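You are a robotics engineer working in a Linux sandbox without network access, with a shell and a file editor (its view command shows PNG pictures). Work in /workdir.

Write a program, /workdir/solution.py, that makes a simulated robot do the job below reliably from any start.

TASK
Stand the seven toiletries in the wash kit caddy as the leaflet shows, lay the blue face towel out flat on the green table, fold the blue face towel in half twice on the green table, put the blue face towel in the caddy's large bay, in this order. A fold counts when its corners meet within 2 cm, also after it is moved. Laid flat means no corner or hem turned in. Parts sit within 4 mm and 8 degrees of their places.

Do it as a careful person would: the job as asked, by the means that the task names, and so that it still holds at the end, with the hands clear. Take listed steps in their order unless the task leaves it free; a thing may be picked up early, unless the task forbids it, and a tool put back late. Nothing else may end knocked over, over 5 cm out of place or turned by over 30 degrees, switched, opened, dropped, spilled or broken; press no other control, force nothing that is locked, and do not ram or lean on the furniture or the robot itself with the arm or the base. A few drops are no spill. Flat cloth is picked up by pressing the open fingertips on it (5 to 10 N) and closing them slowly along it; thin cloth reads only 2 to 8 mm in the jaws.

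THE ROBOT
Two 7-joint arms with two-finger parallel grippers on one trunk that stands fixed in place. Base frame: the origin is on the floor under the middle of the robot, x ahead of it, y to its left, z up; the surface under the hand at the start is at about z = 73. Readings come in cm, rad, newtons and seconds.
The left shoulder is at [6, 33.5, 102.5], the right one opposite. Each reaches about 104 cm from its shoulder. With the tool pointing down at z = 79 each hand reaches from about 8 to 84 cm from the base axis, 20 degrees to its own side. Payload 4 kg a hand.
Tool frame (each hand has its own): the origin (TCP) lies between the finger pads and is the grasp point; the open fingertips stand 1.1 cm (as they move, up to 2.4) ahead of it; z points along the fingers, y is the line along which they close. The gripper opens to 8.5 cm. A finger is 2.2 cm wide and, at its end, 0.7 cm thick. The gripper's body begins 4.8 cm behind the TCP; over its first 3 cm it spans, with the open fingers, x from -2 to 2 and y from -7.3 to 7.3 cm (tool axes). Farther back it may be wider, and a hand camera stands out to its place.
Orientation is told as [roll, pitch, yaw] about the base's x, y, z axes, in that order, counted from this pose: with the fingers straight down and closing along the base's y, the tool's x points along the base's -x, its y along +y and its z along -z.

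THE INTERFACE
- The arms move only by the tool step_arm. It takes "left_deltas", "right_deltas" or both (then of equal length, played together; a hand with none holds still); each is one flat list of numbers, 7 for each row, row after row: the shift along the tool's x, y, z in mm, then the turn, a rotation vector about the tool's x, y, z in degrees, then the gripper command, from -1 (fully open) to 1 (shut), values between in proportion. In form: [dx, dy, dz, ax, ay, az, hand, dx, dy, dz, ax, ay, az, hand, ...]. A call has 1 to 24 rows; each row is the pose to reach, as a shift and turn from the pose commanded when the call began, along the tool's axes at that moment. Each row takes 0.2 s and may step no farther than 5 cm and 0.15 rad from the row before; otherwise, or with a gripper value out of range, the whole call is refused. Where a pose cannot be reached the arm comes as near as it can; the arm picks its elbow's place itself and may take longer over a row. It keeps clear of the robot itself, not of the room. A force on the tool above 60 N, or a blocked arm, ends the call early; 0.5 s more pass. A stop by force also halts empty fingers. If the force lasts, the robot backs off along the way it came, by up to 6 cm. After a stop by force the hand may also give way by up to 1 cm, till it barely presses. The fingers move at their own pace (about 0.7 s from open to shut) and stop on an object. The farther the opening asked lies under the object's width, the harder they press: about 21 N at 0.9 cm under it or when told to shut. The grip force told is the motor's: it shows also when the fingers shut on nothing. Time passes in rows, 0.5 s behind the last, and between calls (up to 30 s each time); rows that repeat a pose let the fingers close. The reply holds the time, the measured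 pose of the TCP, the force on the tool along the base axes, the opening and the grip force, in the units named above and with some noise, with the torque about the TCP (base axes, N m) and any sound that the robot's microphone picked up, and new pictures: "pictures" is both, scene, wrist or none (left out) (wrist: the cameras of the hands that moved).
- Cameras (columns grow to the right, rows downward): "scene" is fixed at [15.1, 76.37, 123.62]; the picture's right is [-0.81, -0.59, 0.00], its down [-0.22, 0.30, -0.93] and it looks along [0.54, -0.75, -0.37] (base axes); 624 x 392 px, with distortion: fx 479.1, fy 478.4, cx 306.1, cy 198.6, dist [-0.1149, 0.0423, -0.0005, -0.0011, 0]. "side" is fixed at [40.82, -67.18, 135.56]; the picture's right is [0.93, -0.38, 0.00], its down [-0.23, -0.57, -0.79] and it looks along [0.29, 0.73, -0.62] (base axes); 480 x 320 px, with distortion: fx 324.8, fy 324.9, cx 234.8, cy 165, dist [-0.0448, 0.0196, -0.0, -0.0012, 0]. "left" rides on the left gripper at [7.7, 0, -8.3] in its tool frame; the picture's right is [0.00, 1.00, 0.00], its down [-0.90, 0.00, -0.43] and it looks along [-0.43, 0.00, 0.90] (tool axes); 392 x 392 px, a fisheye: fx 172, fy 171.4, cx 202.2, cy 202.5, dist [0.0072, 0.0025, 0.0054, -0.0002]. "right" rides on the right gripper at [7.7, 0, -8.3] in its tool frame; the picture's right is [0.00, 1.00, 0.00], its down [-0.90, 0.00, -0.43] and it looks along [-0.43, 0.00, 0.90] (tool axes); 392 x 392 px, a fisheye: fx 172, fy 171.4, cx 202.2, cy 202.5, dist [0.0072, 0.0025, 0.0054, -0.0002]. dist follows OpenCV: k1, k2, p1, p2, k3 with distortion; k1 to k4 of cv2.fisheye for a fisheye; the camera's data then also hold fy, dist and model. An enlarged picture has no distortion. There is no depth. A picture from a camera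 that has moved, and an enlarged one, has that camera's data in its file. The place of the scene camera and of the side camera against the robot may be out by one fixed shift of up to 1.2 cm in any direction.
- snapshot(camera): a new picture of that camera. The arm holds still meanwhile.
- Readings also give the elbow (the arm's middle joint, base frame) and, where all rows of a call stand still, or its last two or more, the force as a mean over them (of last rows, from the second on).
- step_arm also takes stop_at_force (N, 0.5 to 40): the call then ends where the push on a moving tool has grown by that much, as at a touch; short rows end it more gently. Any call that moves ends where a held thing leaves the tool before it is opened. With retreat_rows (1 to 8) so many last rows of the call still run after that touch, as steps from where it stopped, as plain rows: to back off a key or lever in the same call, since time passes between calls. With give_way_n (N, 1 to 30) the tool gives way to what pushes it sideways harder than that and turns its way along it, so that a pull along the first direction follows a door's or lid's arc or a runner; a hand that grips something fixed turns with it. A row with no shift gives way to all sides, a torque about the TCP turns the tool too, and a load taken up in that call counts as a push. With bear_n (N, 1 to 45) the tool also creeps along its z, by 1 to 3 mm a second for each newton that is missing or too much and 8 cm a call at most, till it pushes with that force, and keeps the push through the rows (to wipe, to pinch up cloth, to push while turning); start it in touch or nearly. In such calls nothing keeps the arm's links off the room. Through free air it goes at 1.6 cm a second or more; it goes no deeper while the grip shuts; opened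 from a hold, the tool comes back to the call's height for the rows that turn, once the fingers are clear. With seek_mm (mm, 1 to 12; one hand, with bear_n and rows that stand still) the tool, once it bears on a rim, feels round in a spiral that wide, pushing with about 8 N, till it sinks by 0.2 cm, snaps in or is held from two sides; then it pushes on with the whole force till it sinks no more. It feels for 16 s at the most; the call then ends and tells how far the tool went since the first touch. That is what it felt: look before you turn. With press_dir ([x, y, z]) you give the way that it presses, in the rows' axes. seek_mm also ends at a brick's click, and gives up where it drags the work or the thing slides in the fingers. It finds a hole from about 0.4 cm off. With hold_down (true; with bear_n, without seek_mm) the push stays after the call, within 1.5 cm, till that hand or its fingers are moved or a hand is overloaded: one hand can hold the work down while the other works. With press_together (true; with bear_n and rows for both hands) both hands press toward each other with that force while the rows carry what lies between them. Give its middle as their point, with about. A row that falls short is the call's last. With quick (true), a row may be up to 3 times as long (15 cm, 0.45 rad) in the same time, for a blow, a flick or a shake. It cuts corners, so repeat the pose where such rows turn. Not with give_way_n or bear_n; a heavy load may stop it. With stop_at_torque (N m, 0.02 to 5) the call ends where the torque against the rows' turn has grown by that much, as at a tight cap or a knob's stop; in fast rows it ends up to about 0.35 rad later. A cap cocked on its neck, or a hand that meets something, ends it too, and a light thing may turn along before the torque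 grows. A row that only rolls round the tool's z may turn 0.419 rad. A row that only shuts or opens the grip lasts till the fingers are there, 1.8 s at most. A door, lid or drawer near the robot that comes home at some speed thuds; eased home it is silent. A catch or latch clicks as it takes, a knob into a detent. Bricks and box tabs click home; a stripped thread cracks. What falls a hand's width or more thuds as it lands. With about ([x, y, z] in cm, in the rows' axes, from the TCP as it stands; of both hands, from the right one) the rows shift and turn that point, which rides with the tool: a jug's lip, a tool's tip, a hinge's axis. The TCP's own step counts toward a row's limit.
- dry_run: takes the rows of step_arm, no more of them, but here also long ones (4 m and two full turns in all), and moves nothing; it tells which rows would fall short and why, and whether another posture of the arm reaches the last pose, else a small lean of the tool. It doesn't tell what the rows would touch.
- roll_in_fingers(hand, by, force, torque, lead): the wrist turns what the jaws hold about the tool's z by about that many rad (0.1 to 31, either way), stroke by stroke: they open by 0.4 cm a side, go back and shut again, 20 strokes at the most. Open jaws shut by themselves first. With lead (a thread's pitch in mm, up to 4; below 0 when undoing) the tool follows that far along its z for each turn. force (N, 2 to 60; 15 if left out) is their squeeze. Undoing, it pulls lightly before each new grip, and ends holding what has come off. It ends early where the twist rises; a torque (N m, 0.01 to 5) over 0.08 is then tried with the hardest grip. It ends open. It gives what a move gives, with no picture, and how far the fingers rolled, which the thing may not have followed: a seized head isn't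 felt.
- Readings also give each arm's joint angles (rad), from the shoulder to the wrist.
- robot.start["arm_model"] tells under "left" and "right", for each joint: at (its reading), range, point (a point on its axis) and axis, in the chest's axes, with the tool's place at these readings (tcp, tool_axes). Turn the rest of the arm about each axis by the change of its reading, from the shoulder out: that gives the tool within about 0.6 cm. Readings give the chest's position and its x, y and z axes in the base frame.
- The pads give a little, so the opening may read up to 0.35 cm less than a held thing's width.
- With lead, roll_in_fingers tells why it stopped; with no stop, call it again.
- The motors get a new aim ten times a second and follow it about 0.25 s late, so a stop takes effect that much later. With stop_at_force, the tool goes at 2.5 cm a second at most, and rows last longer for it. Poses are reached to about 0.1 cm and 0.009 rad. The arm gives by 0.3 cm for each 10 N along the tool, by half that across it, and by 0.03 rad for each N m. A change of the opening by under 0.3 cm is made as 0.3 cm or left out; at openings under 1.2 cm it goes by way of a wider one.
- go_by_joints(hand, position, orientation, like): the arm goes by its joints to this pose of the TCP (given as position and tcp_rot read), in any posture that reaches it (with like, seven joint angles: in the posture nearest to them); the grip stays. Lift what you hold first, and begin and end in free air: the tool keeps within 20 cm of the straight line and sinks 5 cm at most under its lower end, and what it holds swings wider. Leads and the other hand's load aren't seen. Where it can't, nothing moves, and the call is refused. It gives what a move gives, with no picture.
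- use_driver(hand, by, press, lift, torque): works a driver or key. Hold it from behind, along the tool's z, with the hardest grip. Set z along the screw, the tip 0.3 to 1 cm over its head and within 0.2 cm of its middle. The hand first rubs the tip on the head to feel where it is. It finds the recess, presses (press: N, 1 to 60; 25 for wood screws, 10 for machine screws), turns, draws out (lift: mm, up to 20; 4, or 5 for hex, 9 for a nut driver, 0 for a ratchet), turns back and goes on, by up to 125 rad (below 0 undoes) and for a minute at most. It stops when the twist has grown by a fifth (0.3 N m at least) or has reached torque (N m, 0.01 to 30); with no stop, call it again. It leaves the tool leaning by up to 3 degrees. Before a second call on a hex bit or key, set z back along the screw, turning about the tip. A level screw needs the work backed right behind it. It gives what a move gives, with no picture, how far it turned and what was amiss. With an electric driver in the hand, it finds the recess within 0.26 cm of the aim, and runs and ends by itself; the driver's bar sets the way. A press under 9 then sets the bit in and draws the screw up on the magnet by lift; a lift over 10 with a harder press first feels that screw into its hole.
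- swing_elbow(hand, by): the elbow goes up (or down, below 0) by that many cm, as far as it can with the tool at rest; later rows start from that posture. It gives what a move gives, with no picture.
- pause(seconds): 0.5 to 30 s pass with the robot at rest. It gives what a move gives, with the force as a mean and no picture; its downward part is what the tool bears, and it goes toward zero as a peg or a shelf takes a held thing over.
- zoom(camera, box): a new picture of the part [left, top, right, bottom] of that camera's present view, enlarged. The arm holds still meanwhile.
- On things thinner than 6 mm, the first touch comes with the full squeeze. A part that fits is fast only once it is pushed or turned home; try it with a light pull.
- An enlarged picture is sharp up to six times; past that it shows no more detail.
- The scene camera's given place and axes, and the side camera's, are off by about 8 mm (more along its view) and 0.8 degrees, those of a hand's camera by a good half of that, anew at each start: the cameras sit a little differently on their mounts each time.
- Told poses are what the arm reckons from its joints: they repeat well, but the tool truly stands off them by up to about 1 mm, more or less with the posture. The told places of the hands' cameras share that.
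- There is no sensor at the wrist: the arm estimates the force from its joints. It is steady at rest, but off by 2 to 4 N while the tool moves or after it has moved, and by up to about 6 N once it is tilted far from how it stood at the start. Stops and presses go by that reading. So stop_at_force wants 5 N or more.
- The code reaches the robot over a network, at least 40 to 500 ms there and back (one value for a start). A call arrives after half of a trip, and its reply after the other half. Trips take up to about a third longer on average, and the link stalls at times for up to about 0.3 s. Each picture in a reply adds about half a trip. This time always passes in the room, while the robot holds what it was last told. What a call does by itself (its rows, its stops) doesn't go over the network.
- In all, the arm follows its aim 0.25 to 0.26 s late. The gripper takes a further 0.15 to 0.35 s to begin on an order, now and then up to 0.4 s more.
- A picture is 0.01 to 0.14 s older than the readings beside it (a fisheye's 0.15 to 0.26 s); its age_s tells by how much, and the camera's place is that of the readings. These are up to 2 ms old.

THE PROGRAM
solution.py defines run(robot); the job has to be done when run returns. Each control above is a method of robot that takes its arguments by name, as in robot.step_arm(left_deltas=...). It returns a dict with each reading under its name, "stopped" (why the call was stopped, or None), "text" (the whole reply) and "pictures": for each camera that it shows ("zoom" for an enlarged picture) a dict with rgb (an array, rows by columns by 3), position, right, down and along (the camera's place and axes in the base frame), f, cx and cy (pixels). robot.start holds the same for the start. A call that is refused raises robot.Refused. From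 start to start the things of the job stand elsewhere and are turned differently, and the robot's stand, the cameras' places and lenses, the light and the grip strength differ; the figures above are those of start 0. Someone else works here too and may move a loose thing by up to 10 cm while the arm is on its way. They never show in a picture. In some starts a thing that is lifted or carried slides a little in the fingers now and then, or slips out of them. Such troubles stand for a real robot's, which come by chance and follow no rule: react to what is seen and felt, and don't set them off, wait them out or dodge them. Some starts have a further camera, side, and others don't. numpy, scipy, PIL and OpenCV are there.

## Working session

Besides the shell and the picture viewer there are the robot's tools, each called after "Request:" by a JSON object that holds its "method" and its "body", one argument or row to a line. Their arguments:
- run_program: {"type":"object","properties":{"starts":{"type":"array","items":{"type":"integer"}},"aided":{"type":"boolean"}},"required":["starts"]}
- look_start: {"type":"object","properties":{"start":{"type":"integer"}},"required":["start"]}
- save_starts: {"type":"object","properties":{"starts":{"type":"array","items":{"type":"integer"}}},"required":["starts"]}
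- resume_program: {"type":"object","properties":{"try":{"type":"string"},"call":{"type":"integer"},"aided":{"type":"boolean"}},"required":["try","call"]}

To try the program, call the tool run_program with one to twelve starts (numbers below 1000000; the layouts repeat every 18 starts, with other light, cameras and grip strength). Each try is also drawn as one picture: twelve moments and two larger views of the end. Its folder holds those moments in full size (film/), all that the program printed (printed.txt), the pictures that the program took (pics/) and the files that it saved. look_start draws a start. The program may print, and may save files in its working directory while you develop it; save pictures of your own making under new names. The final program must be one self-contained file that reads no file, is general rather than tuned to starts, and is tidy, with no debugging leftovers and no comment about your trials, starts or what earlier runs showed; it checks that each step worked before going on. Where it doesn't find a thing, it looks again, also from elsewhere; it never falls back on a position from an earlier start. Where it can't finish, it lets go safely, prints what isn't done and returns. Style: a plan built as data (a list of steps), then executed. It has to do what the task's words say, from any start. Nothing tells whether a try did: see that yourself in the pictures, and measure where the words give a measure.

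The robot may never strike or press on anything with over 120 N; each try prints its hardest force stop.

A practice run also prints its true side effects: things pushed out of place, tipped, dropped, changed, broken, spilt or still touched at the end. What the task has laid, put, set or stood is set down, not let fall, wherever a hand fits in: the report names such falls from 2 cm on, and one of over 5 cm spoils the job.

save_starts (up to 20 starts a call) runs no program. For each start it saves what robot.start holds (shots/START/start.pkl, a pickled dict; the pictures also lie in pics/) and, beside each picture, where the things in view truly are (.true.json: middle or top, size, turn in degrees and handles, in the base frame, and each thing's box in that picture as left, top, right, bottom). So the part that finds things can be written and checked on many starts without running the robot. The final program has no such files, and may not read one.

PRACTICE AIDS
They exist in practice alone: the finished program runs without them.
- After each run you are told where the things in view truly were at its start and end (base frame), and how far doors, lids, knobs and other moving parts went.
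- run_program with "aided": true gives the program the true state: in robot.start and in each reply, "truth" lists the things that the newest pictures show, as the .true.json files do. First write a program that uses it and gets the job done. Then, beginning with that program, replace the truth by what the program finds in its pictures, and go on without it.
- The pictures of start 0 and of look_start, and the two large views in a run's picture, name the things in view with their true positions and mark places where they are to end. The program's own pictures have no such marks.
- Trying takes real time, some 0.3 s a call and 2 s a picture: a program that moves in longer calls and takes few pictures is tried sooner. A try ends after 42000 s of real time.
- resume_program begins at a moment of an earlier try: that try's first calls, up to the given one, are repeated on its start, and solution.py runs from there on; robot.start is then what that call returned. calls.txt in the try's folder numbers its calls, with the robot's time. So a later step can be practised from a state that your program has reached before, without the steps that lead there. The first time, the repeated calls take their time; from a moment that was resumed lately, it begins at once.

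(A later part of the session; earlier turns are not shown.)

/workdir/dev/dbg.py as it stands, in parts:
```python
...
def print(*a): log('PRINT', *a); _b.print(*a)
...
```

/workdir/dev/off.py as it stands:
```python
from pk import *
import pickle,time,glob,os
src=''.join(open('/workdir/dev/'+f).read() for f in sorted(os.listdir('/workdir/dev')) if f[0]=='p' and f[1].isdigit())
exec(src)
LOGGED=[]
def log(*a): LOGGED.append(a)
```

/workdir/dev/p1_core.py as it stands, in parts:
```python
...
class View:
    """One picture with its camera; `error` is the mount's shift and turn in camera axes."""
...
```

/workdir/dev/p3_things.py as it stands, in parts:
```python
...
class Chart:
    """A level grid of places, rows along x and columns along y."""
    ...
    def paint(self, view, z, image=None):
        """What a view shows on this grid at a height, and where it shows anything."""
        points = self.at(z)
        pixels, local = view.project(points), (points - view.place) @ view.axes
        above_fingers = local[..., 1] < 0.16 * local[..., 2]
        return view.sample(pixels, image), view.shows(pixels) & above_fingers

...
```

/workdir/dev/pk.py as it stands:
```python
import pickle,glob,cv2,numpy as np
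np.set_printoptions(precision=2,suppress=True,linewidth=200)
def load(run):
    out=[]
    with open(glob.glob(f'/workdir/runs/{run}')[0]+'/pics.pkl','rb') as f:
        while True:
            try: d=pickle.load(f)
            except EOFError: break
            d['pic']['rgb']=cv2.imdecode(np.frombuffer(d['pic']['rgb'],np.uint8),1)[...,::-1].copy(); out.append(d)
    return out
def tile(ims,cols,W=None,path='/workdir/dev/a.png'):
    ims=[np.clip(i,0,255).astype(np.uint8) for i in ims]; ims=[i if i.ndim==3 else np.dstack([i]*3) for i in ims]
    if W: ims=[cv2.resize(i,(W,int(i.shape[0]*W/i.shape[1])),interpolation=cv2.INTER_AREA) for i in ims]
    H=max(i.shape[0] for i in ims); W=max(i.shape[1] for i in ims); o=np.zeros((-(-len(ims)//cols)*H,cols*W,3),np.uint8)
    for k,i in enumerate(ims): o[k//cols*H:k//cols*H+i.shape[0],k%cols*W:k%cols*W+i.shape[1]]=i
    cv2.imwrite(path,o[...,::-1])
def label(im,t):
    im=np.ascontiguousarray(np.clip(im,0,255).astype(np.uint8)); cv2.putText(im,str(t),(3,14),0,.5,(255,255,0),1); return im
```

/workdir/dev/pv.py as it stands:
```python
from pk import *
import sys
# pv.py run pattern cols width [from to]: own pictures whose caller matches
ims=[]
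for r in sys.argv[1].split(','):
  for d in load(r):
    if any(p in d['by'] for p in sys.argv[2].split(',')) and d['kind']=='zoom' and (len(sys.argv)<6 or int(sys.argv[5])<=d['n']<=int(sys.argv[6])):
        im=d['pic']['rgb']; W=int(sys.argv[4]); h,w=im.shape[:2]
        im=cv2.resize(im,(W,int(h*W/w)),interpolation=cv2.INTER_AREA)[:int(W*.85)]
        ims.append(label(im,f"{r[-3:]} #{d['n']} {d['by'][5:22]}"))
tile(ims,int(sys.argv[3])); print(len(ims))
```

View /workdir/dev/a.png

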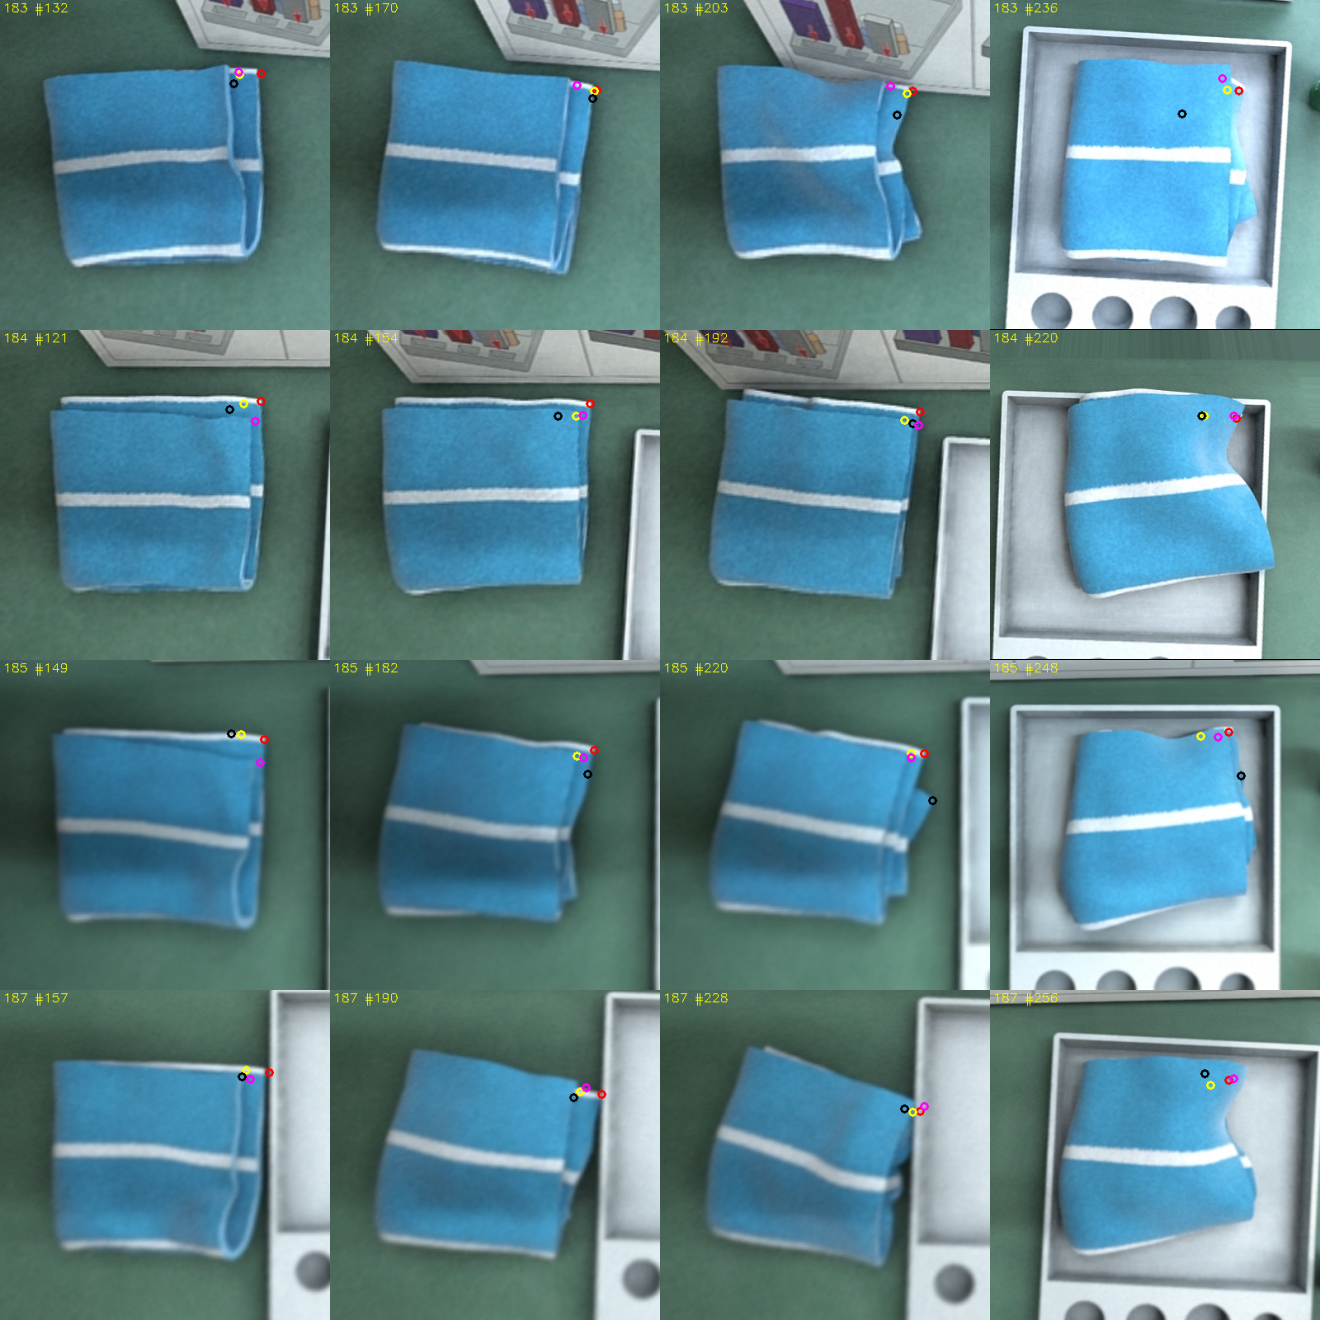

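```bash
cd /workdir/dev && cat > cv.py <<'E'
from off import *
import sys
# cv.py runs corner cam: close-ups of one true corner in every watch picture with open>0.35
ims=[]; k=int(sys.argv[2])
for r in sys.argv[1].split(','):
    for d in load(r):
        t=d['truth'].get('blue face towel')
        if 'watch_from' in d['by'] and d['cam']==sys.argv[3] and t['lies_open']>float(sys.argv[4]):
            v=View(d['pic'],d['err'][d['cam']]); c=np.array(t['own_corners'])[k]; m=c[:2]+[-2.5,-2.5*(1 if k in(0,3) else -1)]
            ch=Chart(m-6,m+6,12/260); im=ch.paint(v,73.6)[0]; im=np.clip(im*200/np.percentile(im,95),0,255).astype(np.uint8).copy()
            q=((c[:2]-ch.low)/ch.cell)[::-1].astype(int); cv2.circle(im,tuple(map(int,q)),3,(255,0,255),1)
            ims.append(label(im[::-1,::-1],f"{r[-3:]} #{d['n']} z{c[2]-73:.1f}"))
tile(ims,6)
E
python3 cv.py 012_start180,012_start183,012_start184,012_start185,012_start188,012_start190,011_start148,011_start158,011_start161 3 left 0.6 && echo ok
```

```text
ok
```

View /workdir/dev/a.png

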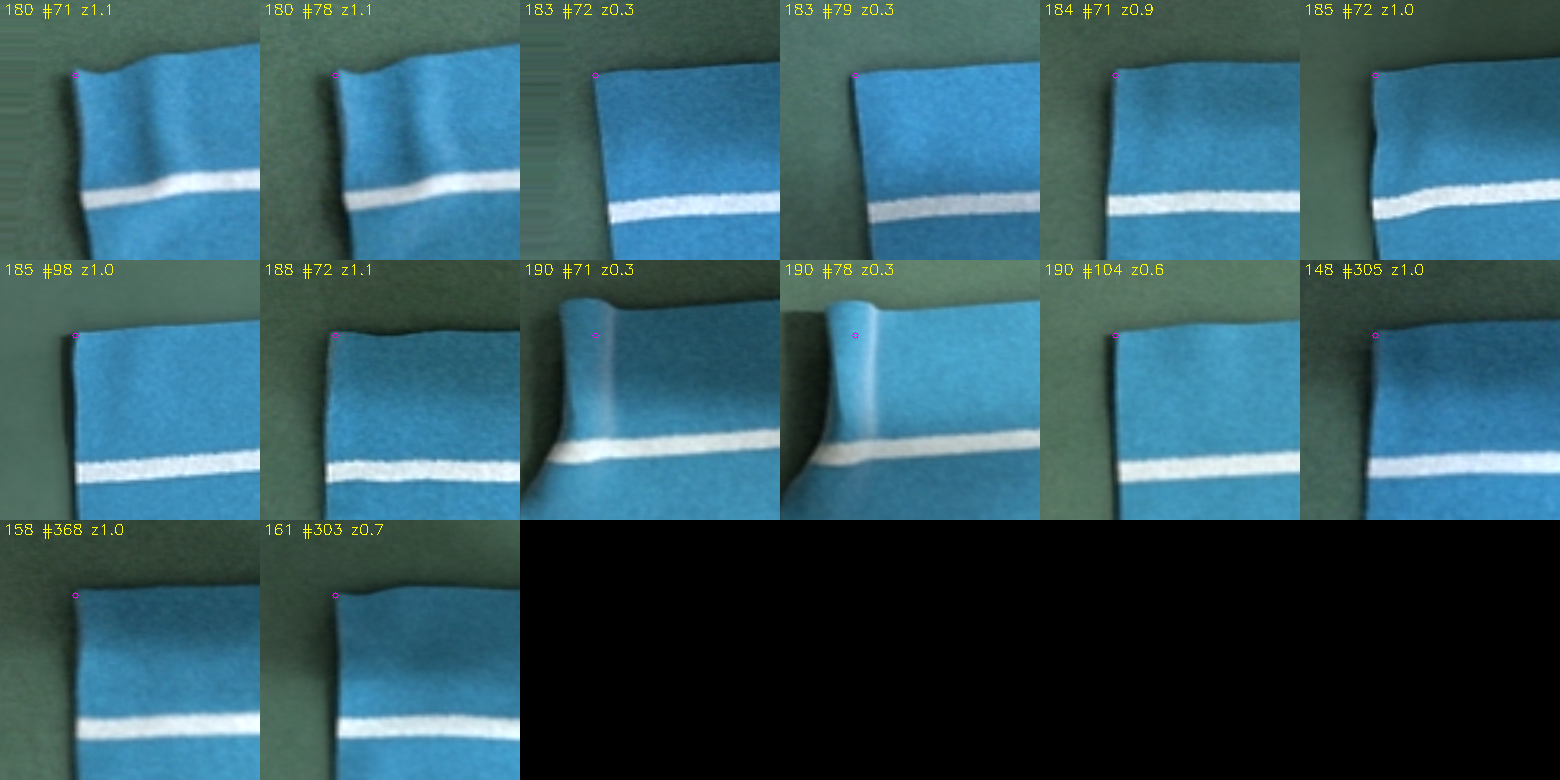

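```bash
cd /workdir; for s in 182 183 184 187; do python3 dev/ts.py 012_start$s -h | sed -n '/roll2/,$p' | sed -E 's/\) /\n/g; s/max[0-9./]*//g' | awk '/carry=corner/{skip=1} /carry=edge/{skip=0} !skip || /CAR/' | cut -c1-130; done
```

```text
  r-0.6..0.9 roll2=1 (p-press c2[69.9,12.3] 0[0.7,27.8,1.0] 1[0.0,-0.7,1.0] 3[-1.1,28.6,-0.1] 
(p-half c2[69.9,12.3] 0[0.3,26.8,0.3] 1[0.0,-0.7,1.0] 3[-1.1,26.0,-0.1] 
g0.8 (p-shut c2[69.9,12.3] 0[0.1,26.1,1.8] 1[0.0,-0.7,1.0] 3[-1.5,25.2,0.4] 
(p-down c2[70.0,12.5] 0[-0.5,4.9,3.4] 1[0.1,-0.7,0.9] 3[-2.3,4.9,2.1] 
rel2=plain (p-open c2[70.1,12.4] 0[-0.7,-1.3,1.3] 1[0.0,-0.7,0.7] 3[-2.3,0.3,2.2] 
F2 c2[70.1,12.4] 0[-0.7,-1.3,1.3] 1[0.0,-0.7,0.7] 3[-2.3,0.3,2.2] 
  r-0.9..-0.2 first=1 carry=edge (p-press c2[70.1,12.4] 0[-0.6,-1.2,1.2] 1[0.0,-0.7,0.7] 3[-2.3,0.3,2.3] 
(p-half c2[69.5,14.6] 0[-0.4,-0.8,0.8] 1[0.0,-0.7,0.0] 3[-1.9,1.1,5.8] 
g1.48 (p-shut c2[69.3,15.6] 0[-0.5,-0.8,0.9] 1[-0.1,-0.7,0.0] 3[-1.9,0.0,5.4] 
(p-up c2[69.5,17.7] 0[-0.6,-0.8,0.9] 1[0.0,-0.7,0.0] 3[-2.2,0.4,5.3] 
(p-hang c2[69.4,20.6] 0[-0.7,-0.7,0.8] 1[0.0,-0.7,0.0] 3[-3.0,0.6,4.8] 
(p-down c2[69.5,15.9] 0[-0.6,-0.8,0.2] 1[-0.2,-0.8,-0.5] 3[-1.9,-0.1,4.5] 
CAR c2[69.2,9.4] 0[-0.8,-1.1,1.0] 1[-0.3,-1.5,0.3] 3[-1.7,0.5,2.0] 
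  r-0.4..0.5 roll2=1 (p-press c2[75.8,-1.6] 0[-0.8,28.0,1.1] 1[0.6,-0.5,1.1] 3[-0.9,28.4,0.0] 
(p-half c2[75.9,-1.4] 0[-1.1,27.7,1.3] 1[0.6,-0.5,1.0] 3[-1.5,27.5,0.1] 
g0.88 (p-shut c2[75.9,-1.3] 0[-1.2,26.1,2.0] 1[0.7,-0.6,1.0] 3[-1.9,25.9,0.6] 
(p-down c2[76.0,-1.2] 0[-0.2,5.1,4.3] 1[0.6,-0.5,0.9] 3[-0.7,5.2,2.8] 
rel2=sweep (p-open c2[76.0,-1.2] 0[0.8,-2.2,0.9] 1[0.7,-0.5,0.5] 3[0.9,-0.4,2.2] 
F2 c2[76.0,-1.2] 0[0.8,-2.2,0.9] 1[0.7,-0.5,0.5] 3[0.9,-0.4,2.2] 
  r-1.3..0.4 first=1 carry=edge (p-press c2[76.0,-1.1] 0[0.8,-2.0,0.2] 1[0.7,-0.5,0.5] 3[0.9,-0.4,2.3] 
(p-half c2[75.8,0.9] 0[0.1,-1.8,0.0] 1[0.4,-0.9,0.5] 3[0.6,-1.5,4.2] 
g1.52 (p-shut c2[75.3,2.2] 0[0.5,-1.3,-0.4] 1[0.6,-0.9,0.3] 3[0.9,-1.3,4.8] 
(p-up c2[75.1,4.1] 0[0.5,-1.4,-0.1] 1[0.5,-0.8,0.5] 3[0.6,-0.6,4.9] 
(p-hang c2[74.9,7.2] 0[0.4,-1.3,0.1] 1[0.3,-0.6,0.7] 3[-0.3,0.2,5.0] 
(p-down c2[75.6,2.4] 0[0.3,-1.2,0.0] 1[0.5,-0.8,0.5] 3[0.2,-0.5,5.3] 
CAR c2[75.7,-5.3] 0[0.7,-0.3,1.1] 1[0.6,-0.1,0.5] 3[1.1,1.2,1.8] 
CAR c2[76.4,-6.8] 0[1.9,-1.2,0.9] 1[1.7,-0.8,0.0] 3[2.3,0.5,1.4] 
  carry=edge (p-press c2[76.6,-6.4] 0[1.8,-1.7,1.1] 1[1.5,-1.8,-0.2] 3[2.2,0.1,1.5] 
(p-half c2[76.9,-4.3] 0[1.1,-2.6,1.2] 1[0.5,-2.5,0.0] 3[2.4,-0.7,4.0] 
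g1.64 (p-shut c2[77.0,-3.4] 0[1.1,-2.5,0.8] 1[0.7,-2.2,-0.6] 3[2.2,-0.2,4.5] 
(p-up c2[77.0,-1.4] 0[1.1,-2.4,1.2] 1[0.9,-2.2,-0.2] 3[2.0,0.7,4.7] 
(p-hang c2[77.3,1.5] 0[0.9,-2.1,1.7] 1[0.9,-2.2,0.3] 3[1.2,1.8,4.7] 
(p-down c2[67.6,-30.6] 0[1.2,-2.5,0.9] 1[0.9,-2.2,-0.6] 3[2.2,-0.5,4.7] 
BAY c2[67.0,-31.8] 0[1.8,-4.5,-0.3] 1[1.9,-3.6,-1.3] 3[2.8,-3.2,1.4] 
  pos 3.9,-2.2 
  r-0.1..0.9 roll2=0 (p-press c2[78.0,-9.0] 0[0.3,27.6,0.9] 1[0.5,-1.0,0.9] 3[-1.7,28.3,0.6] 
g0.77 (p-shut c2[78.4,-8.1] 0[-0.9,24.1,4.1] 1[0.4,-1.0,0.9] 3[-2.5,24.3,2.4] 
(p-down c2[78.6,-8.4] 0[-1.6,2.4,6.3] 1[0.4,-1.0,0.8] 3[-3.0,3.4,4.3] 
rel2=plain (p-open c2[78.6,-8.4] 0[0.7,-2.5,0.2] 1[0.5,-1.1,0.3] 3[-0.9,-2.0,1.2] 
F2 c2[78.6,-8.4] 0[0.7,-2.5,0.2] 1[0.5,-1.1,0.3] 3[-0.9,-2.0,1.2] 
CAR c2[79.4,-10.3] 0[1.0,-2.5,0.0] 1[0.0,-1.4,0.0] 3[0.1,-1.9,1.3] 
  carry=edge (p-press c2[79.5,-10.3] 0[1.0,-2.5,0.2] 1[-0.1,-1.4,0.0] 3[0.1,-1.8,1.5] 
(p-half c2[79.5,-8.7] 0[0.5,-1.7,-0.1] 1[-0.2,-0.5,0.0] 3[-0.1,-1.4,1.8] 
g1.4 (p-shut c2[79.4,-7.5] 0[0.2,-1.9,0.1] 1[-0.4,-0.6,0.2] 3[-0.5,-1.6,1.8] 
(p-up c2[79.3,-5.6] 0[0.1,-1.7,0.6] 1[-0.4,-0.5,0.5] 3[-0.5,-1.3,2.2] 
(p-hang c2[79.2,-2.7] 0[-0.2,-1.6,1.2] 1[-0.5,-0.3,0.7] 3[-1.0,-0.9,2.5] 
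(p-down c2[79.2,-7.6] 0[0.3,-1.7,0.5] 1[-0.1,-0.5,0.7] 3[-0.3,-1.7,2.2] 
CAR c2[79.3,-13.8] 0[0.9,-0.6,0.6] 1[0.3,0.6,0.5] 3[-0.1,-0.5,1.5] 
  r-0.3..0.7 roll2=1 (p-press c2[61.0,-9.4] 0[1.7,27.6,1.3] 1[0.4,-0.4,1.1] 3[0.6,28.6,0.0] 
(p-half c2[61.0,-9.4] 0[1.4,27.1,2.1] 1[0.5,-0.4,1.1] 3[0.0,26.9,0.0] 
g0.73 (p-shut c2[61.0,-9.4] 0[1.0,25.8,3.4] 1[0.5,-0.4,1.1] 3[-0.4,25.8,0.5] 
(p-down c2[61.1,-9.3] 0[0.3,4.7,4.6] 1[0.4,-0.3,1.1] 3[-1.2,5.3,2.4] 
rel2=sweep (p-open c2[61.1,-9.3] 0[0.3,-2.1,1.0] 1[0.5,-0.3,0.5] 3[-0.2,-0.6,2.0] 
F2 c2[61.1,-9.3] 0[0.3,-2.1,1.0] 1[0.5,-0.3,0.5] 3[-0.2,-0.6,2.0] 
CAR c2[60.1,-10.2] 0[0.3,-2.2,0.0] 1[0.5,-0.5,0.4] 3[0.8,-1.0,2.0] 
  carry=edge (p-press c2[60.0,-10.6] 0[0.0,-2.2,0.0] 1[0.4,-0.5,0.4] 3[0.9,-0.7,1.8] 
(p-half c2[60.7,-8.3] 0[-0.5,-2.1,0.1] 1[0.0,-0.5,0.1] 3[0.1,-1.6,2.3] 
g1.47 (p-shut c2[60.4,-7.2] 0[-0.1,-1.8,-0.9] 1[-0.1,-0.6,-0.4] 3[0.4,-1.9,1.9] 
(p-up c2[60.9,-5.2] 0[-0.1,-1.8,-0.8] 1[-0.1,-0.6,-0.3] 3[0.5,-1.5,2.1] 
(p-hang c2[61.5,-2.4] 0[0.1,-1.8,-0.5] 1[0.0,-0.6,-0.1] 3[0.7,-0.9,2.4] 
(p-down c2[60.5,-7.2] 0[-0.3,-1.8,-0.9] 1[-0.1,-0.7,-0.3] 3[0.4,-1.8,2.0] 
CAR c2[59.6,-11.7] 0[-0.2,-1.2,-0.8] 1[-0.3,-0.6,0.0] 3[0.2,-1.5,1.9] 
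```

```bash
cd /workdir/dev && python3 - <<'E'
from pk import *
for s in (182,183,184,185,187):
    D=[d for d in load(f'012_start{s}') if 'peek<fold_across' in d['by']]
    if s==182: print(D[0]['truth']['blue face towel'])
    for d in D:
        t=d['truth']['blue face towel']; c=np.array(t['own_corners']); print(s,np.array(t['centre'])-c[2],t.get('size'),np.array(d['read']['left_position'])-c[2],c[0]-c[2],c[3]-c[2])
E
```

```text
{'name': 'blue face towel', 'centre': [63.4, 19.6, 74.4], 'corners': [[70.1, 11.8, 74.2], [70.1, 26.2, 74.4], [56.1, 25.7, 73.5], [55.9, 11.9, 73.5]], 'top_z': 78.3, 'own_corners': [[69.5, 17.4, 76.7], [70.1, 11.8, 74.2], [70.0, 12.5, 73.3], [67.7, 17.4, 75.4]], 'lies_open': 0.28}
182 [-6.6  7.1  1.1] None [-4.46  3.83  4.49] [-0.5  4.9  3.4] [-2.3  4.9  2.1]
182 [-7.   6.6  1. ] None [-4.55  2.82 11.46] [-0.7 -1.3  1.3] [-2.3  0.3  2.2]
183 [-6.4  6.1  1.2] None [-4.11  3.65  4.75] [-0.2  5.1  4.3] [-0.7  5.2  2.8]
183 [-6.4  5.4  1. ] None [-3.87 -0.91 11.93] [ 0.8 -2.2  0.9] [ 0.9 -0.4  2.2]
184 [-6.8  5.5  1.2] None [-4.83  3.17  4.47] [-1.6  2.4  6.3] [-3.   3.4  4.3]
184 [-6.7  5.1  1. ] None [-4.82  2.   11.41] [ 0.7 -2.5  0.2] [-0.9 -2.   1.2]
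185 [-7.1  6.   1.3] None [-4.65  2.89  4.57] [-1.4  1.5  5.7] [-3.1  3.1  3. ]
185 [-7.2  5.2  1. ] None [-4.78 -1.6  11.76] [-0.5 -2.6  0.4] [-2.3 -2.3  1.5]
187 [-6.1  6.9  1.2] None [-3.47  3.93  4.73] [0.3 4.7 4.6] [-1.2  5.3  2.4]
187 [-6.2  6.1  1. ] None [-3.64 -0.71 11.82] [ 0.3 -2.1  1. ] [-0.2 -0.6  2. ]
```

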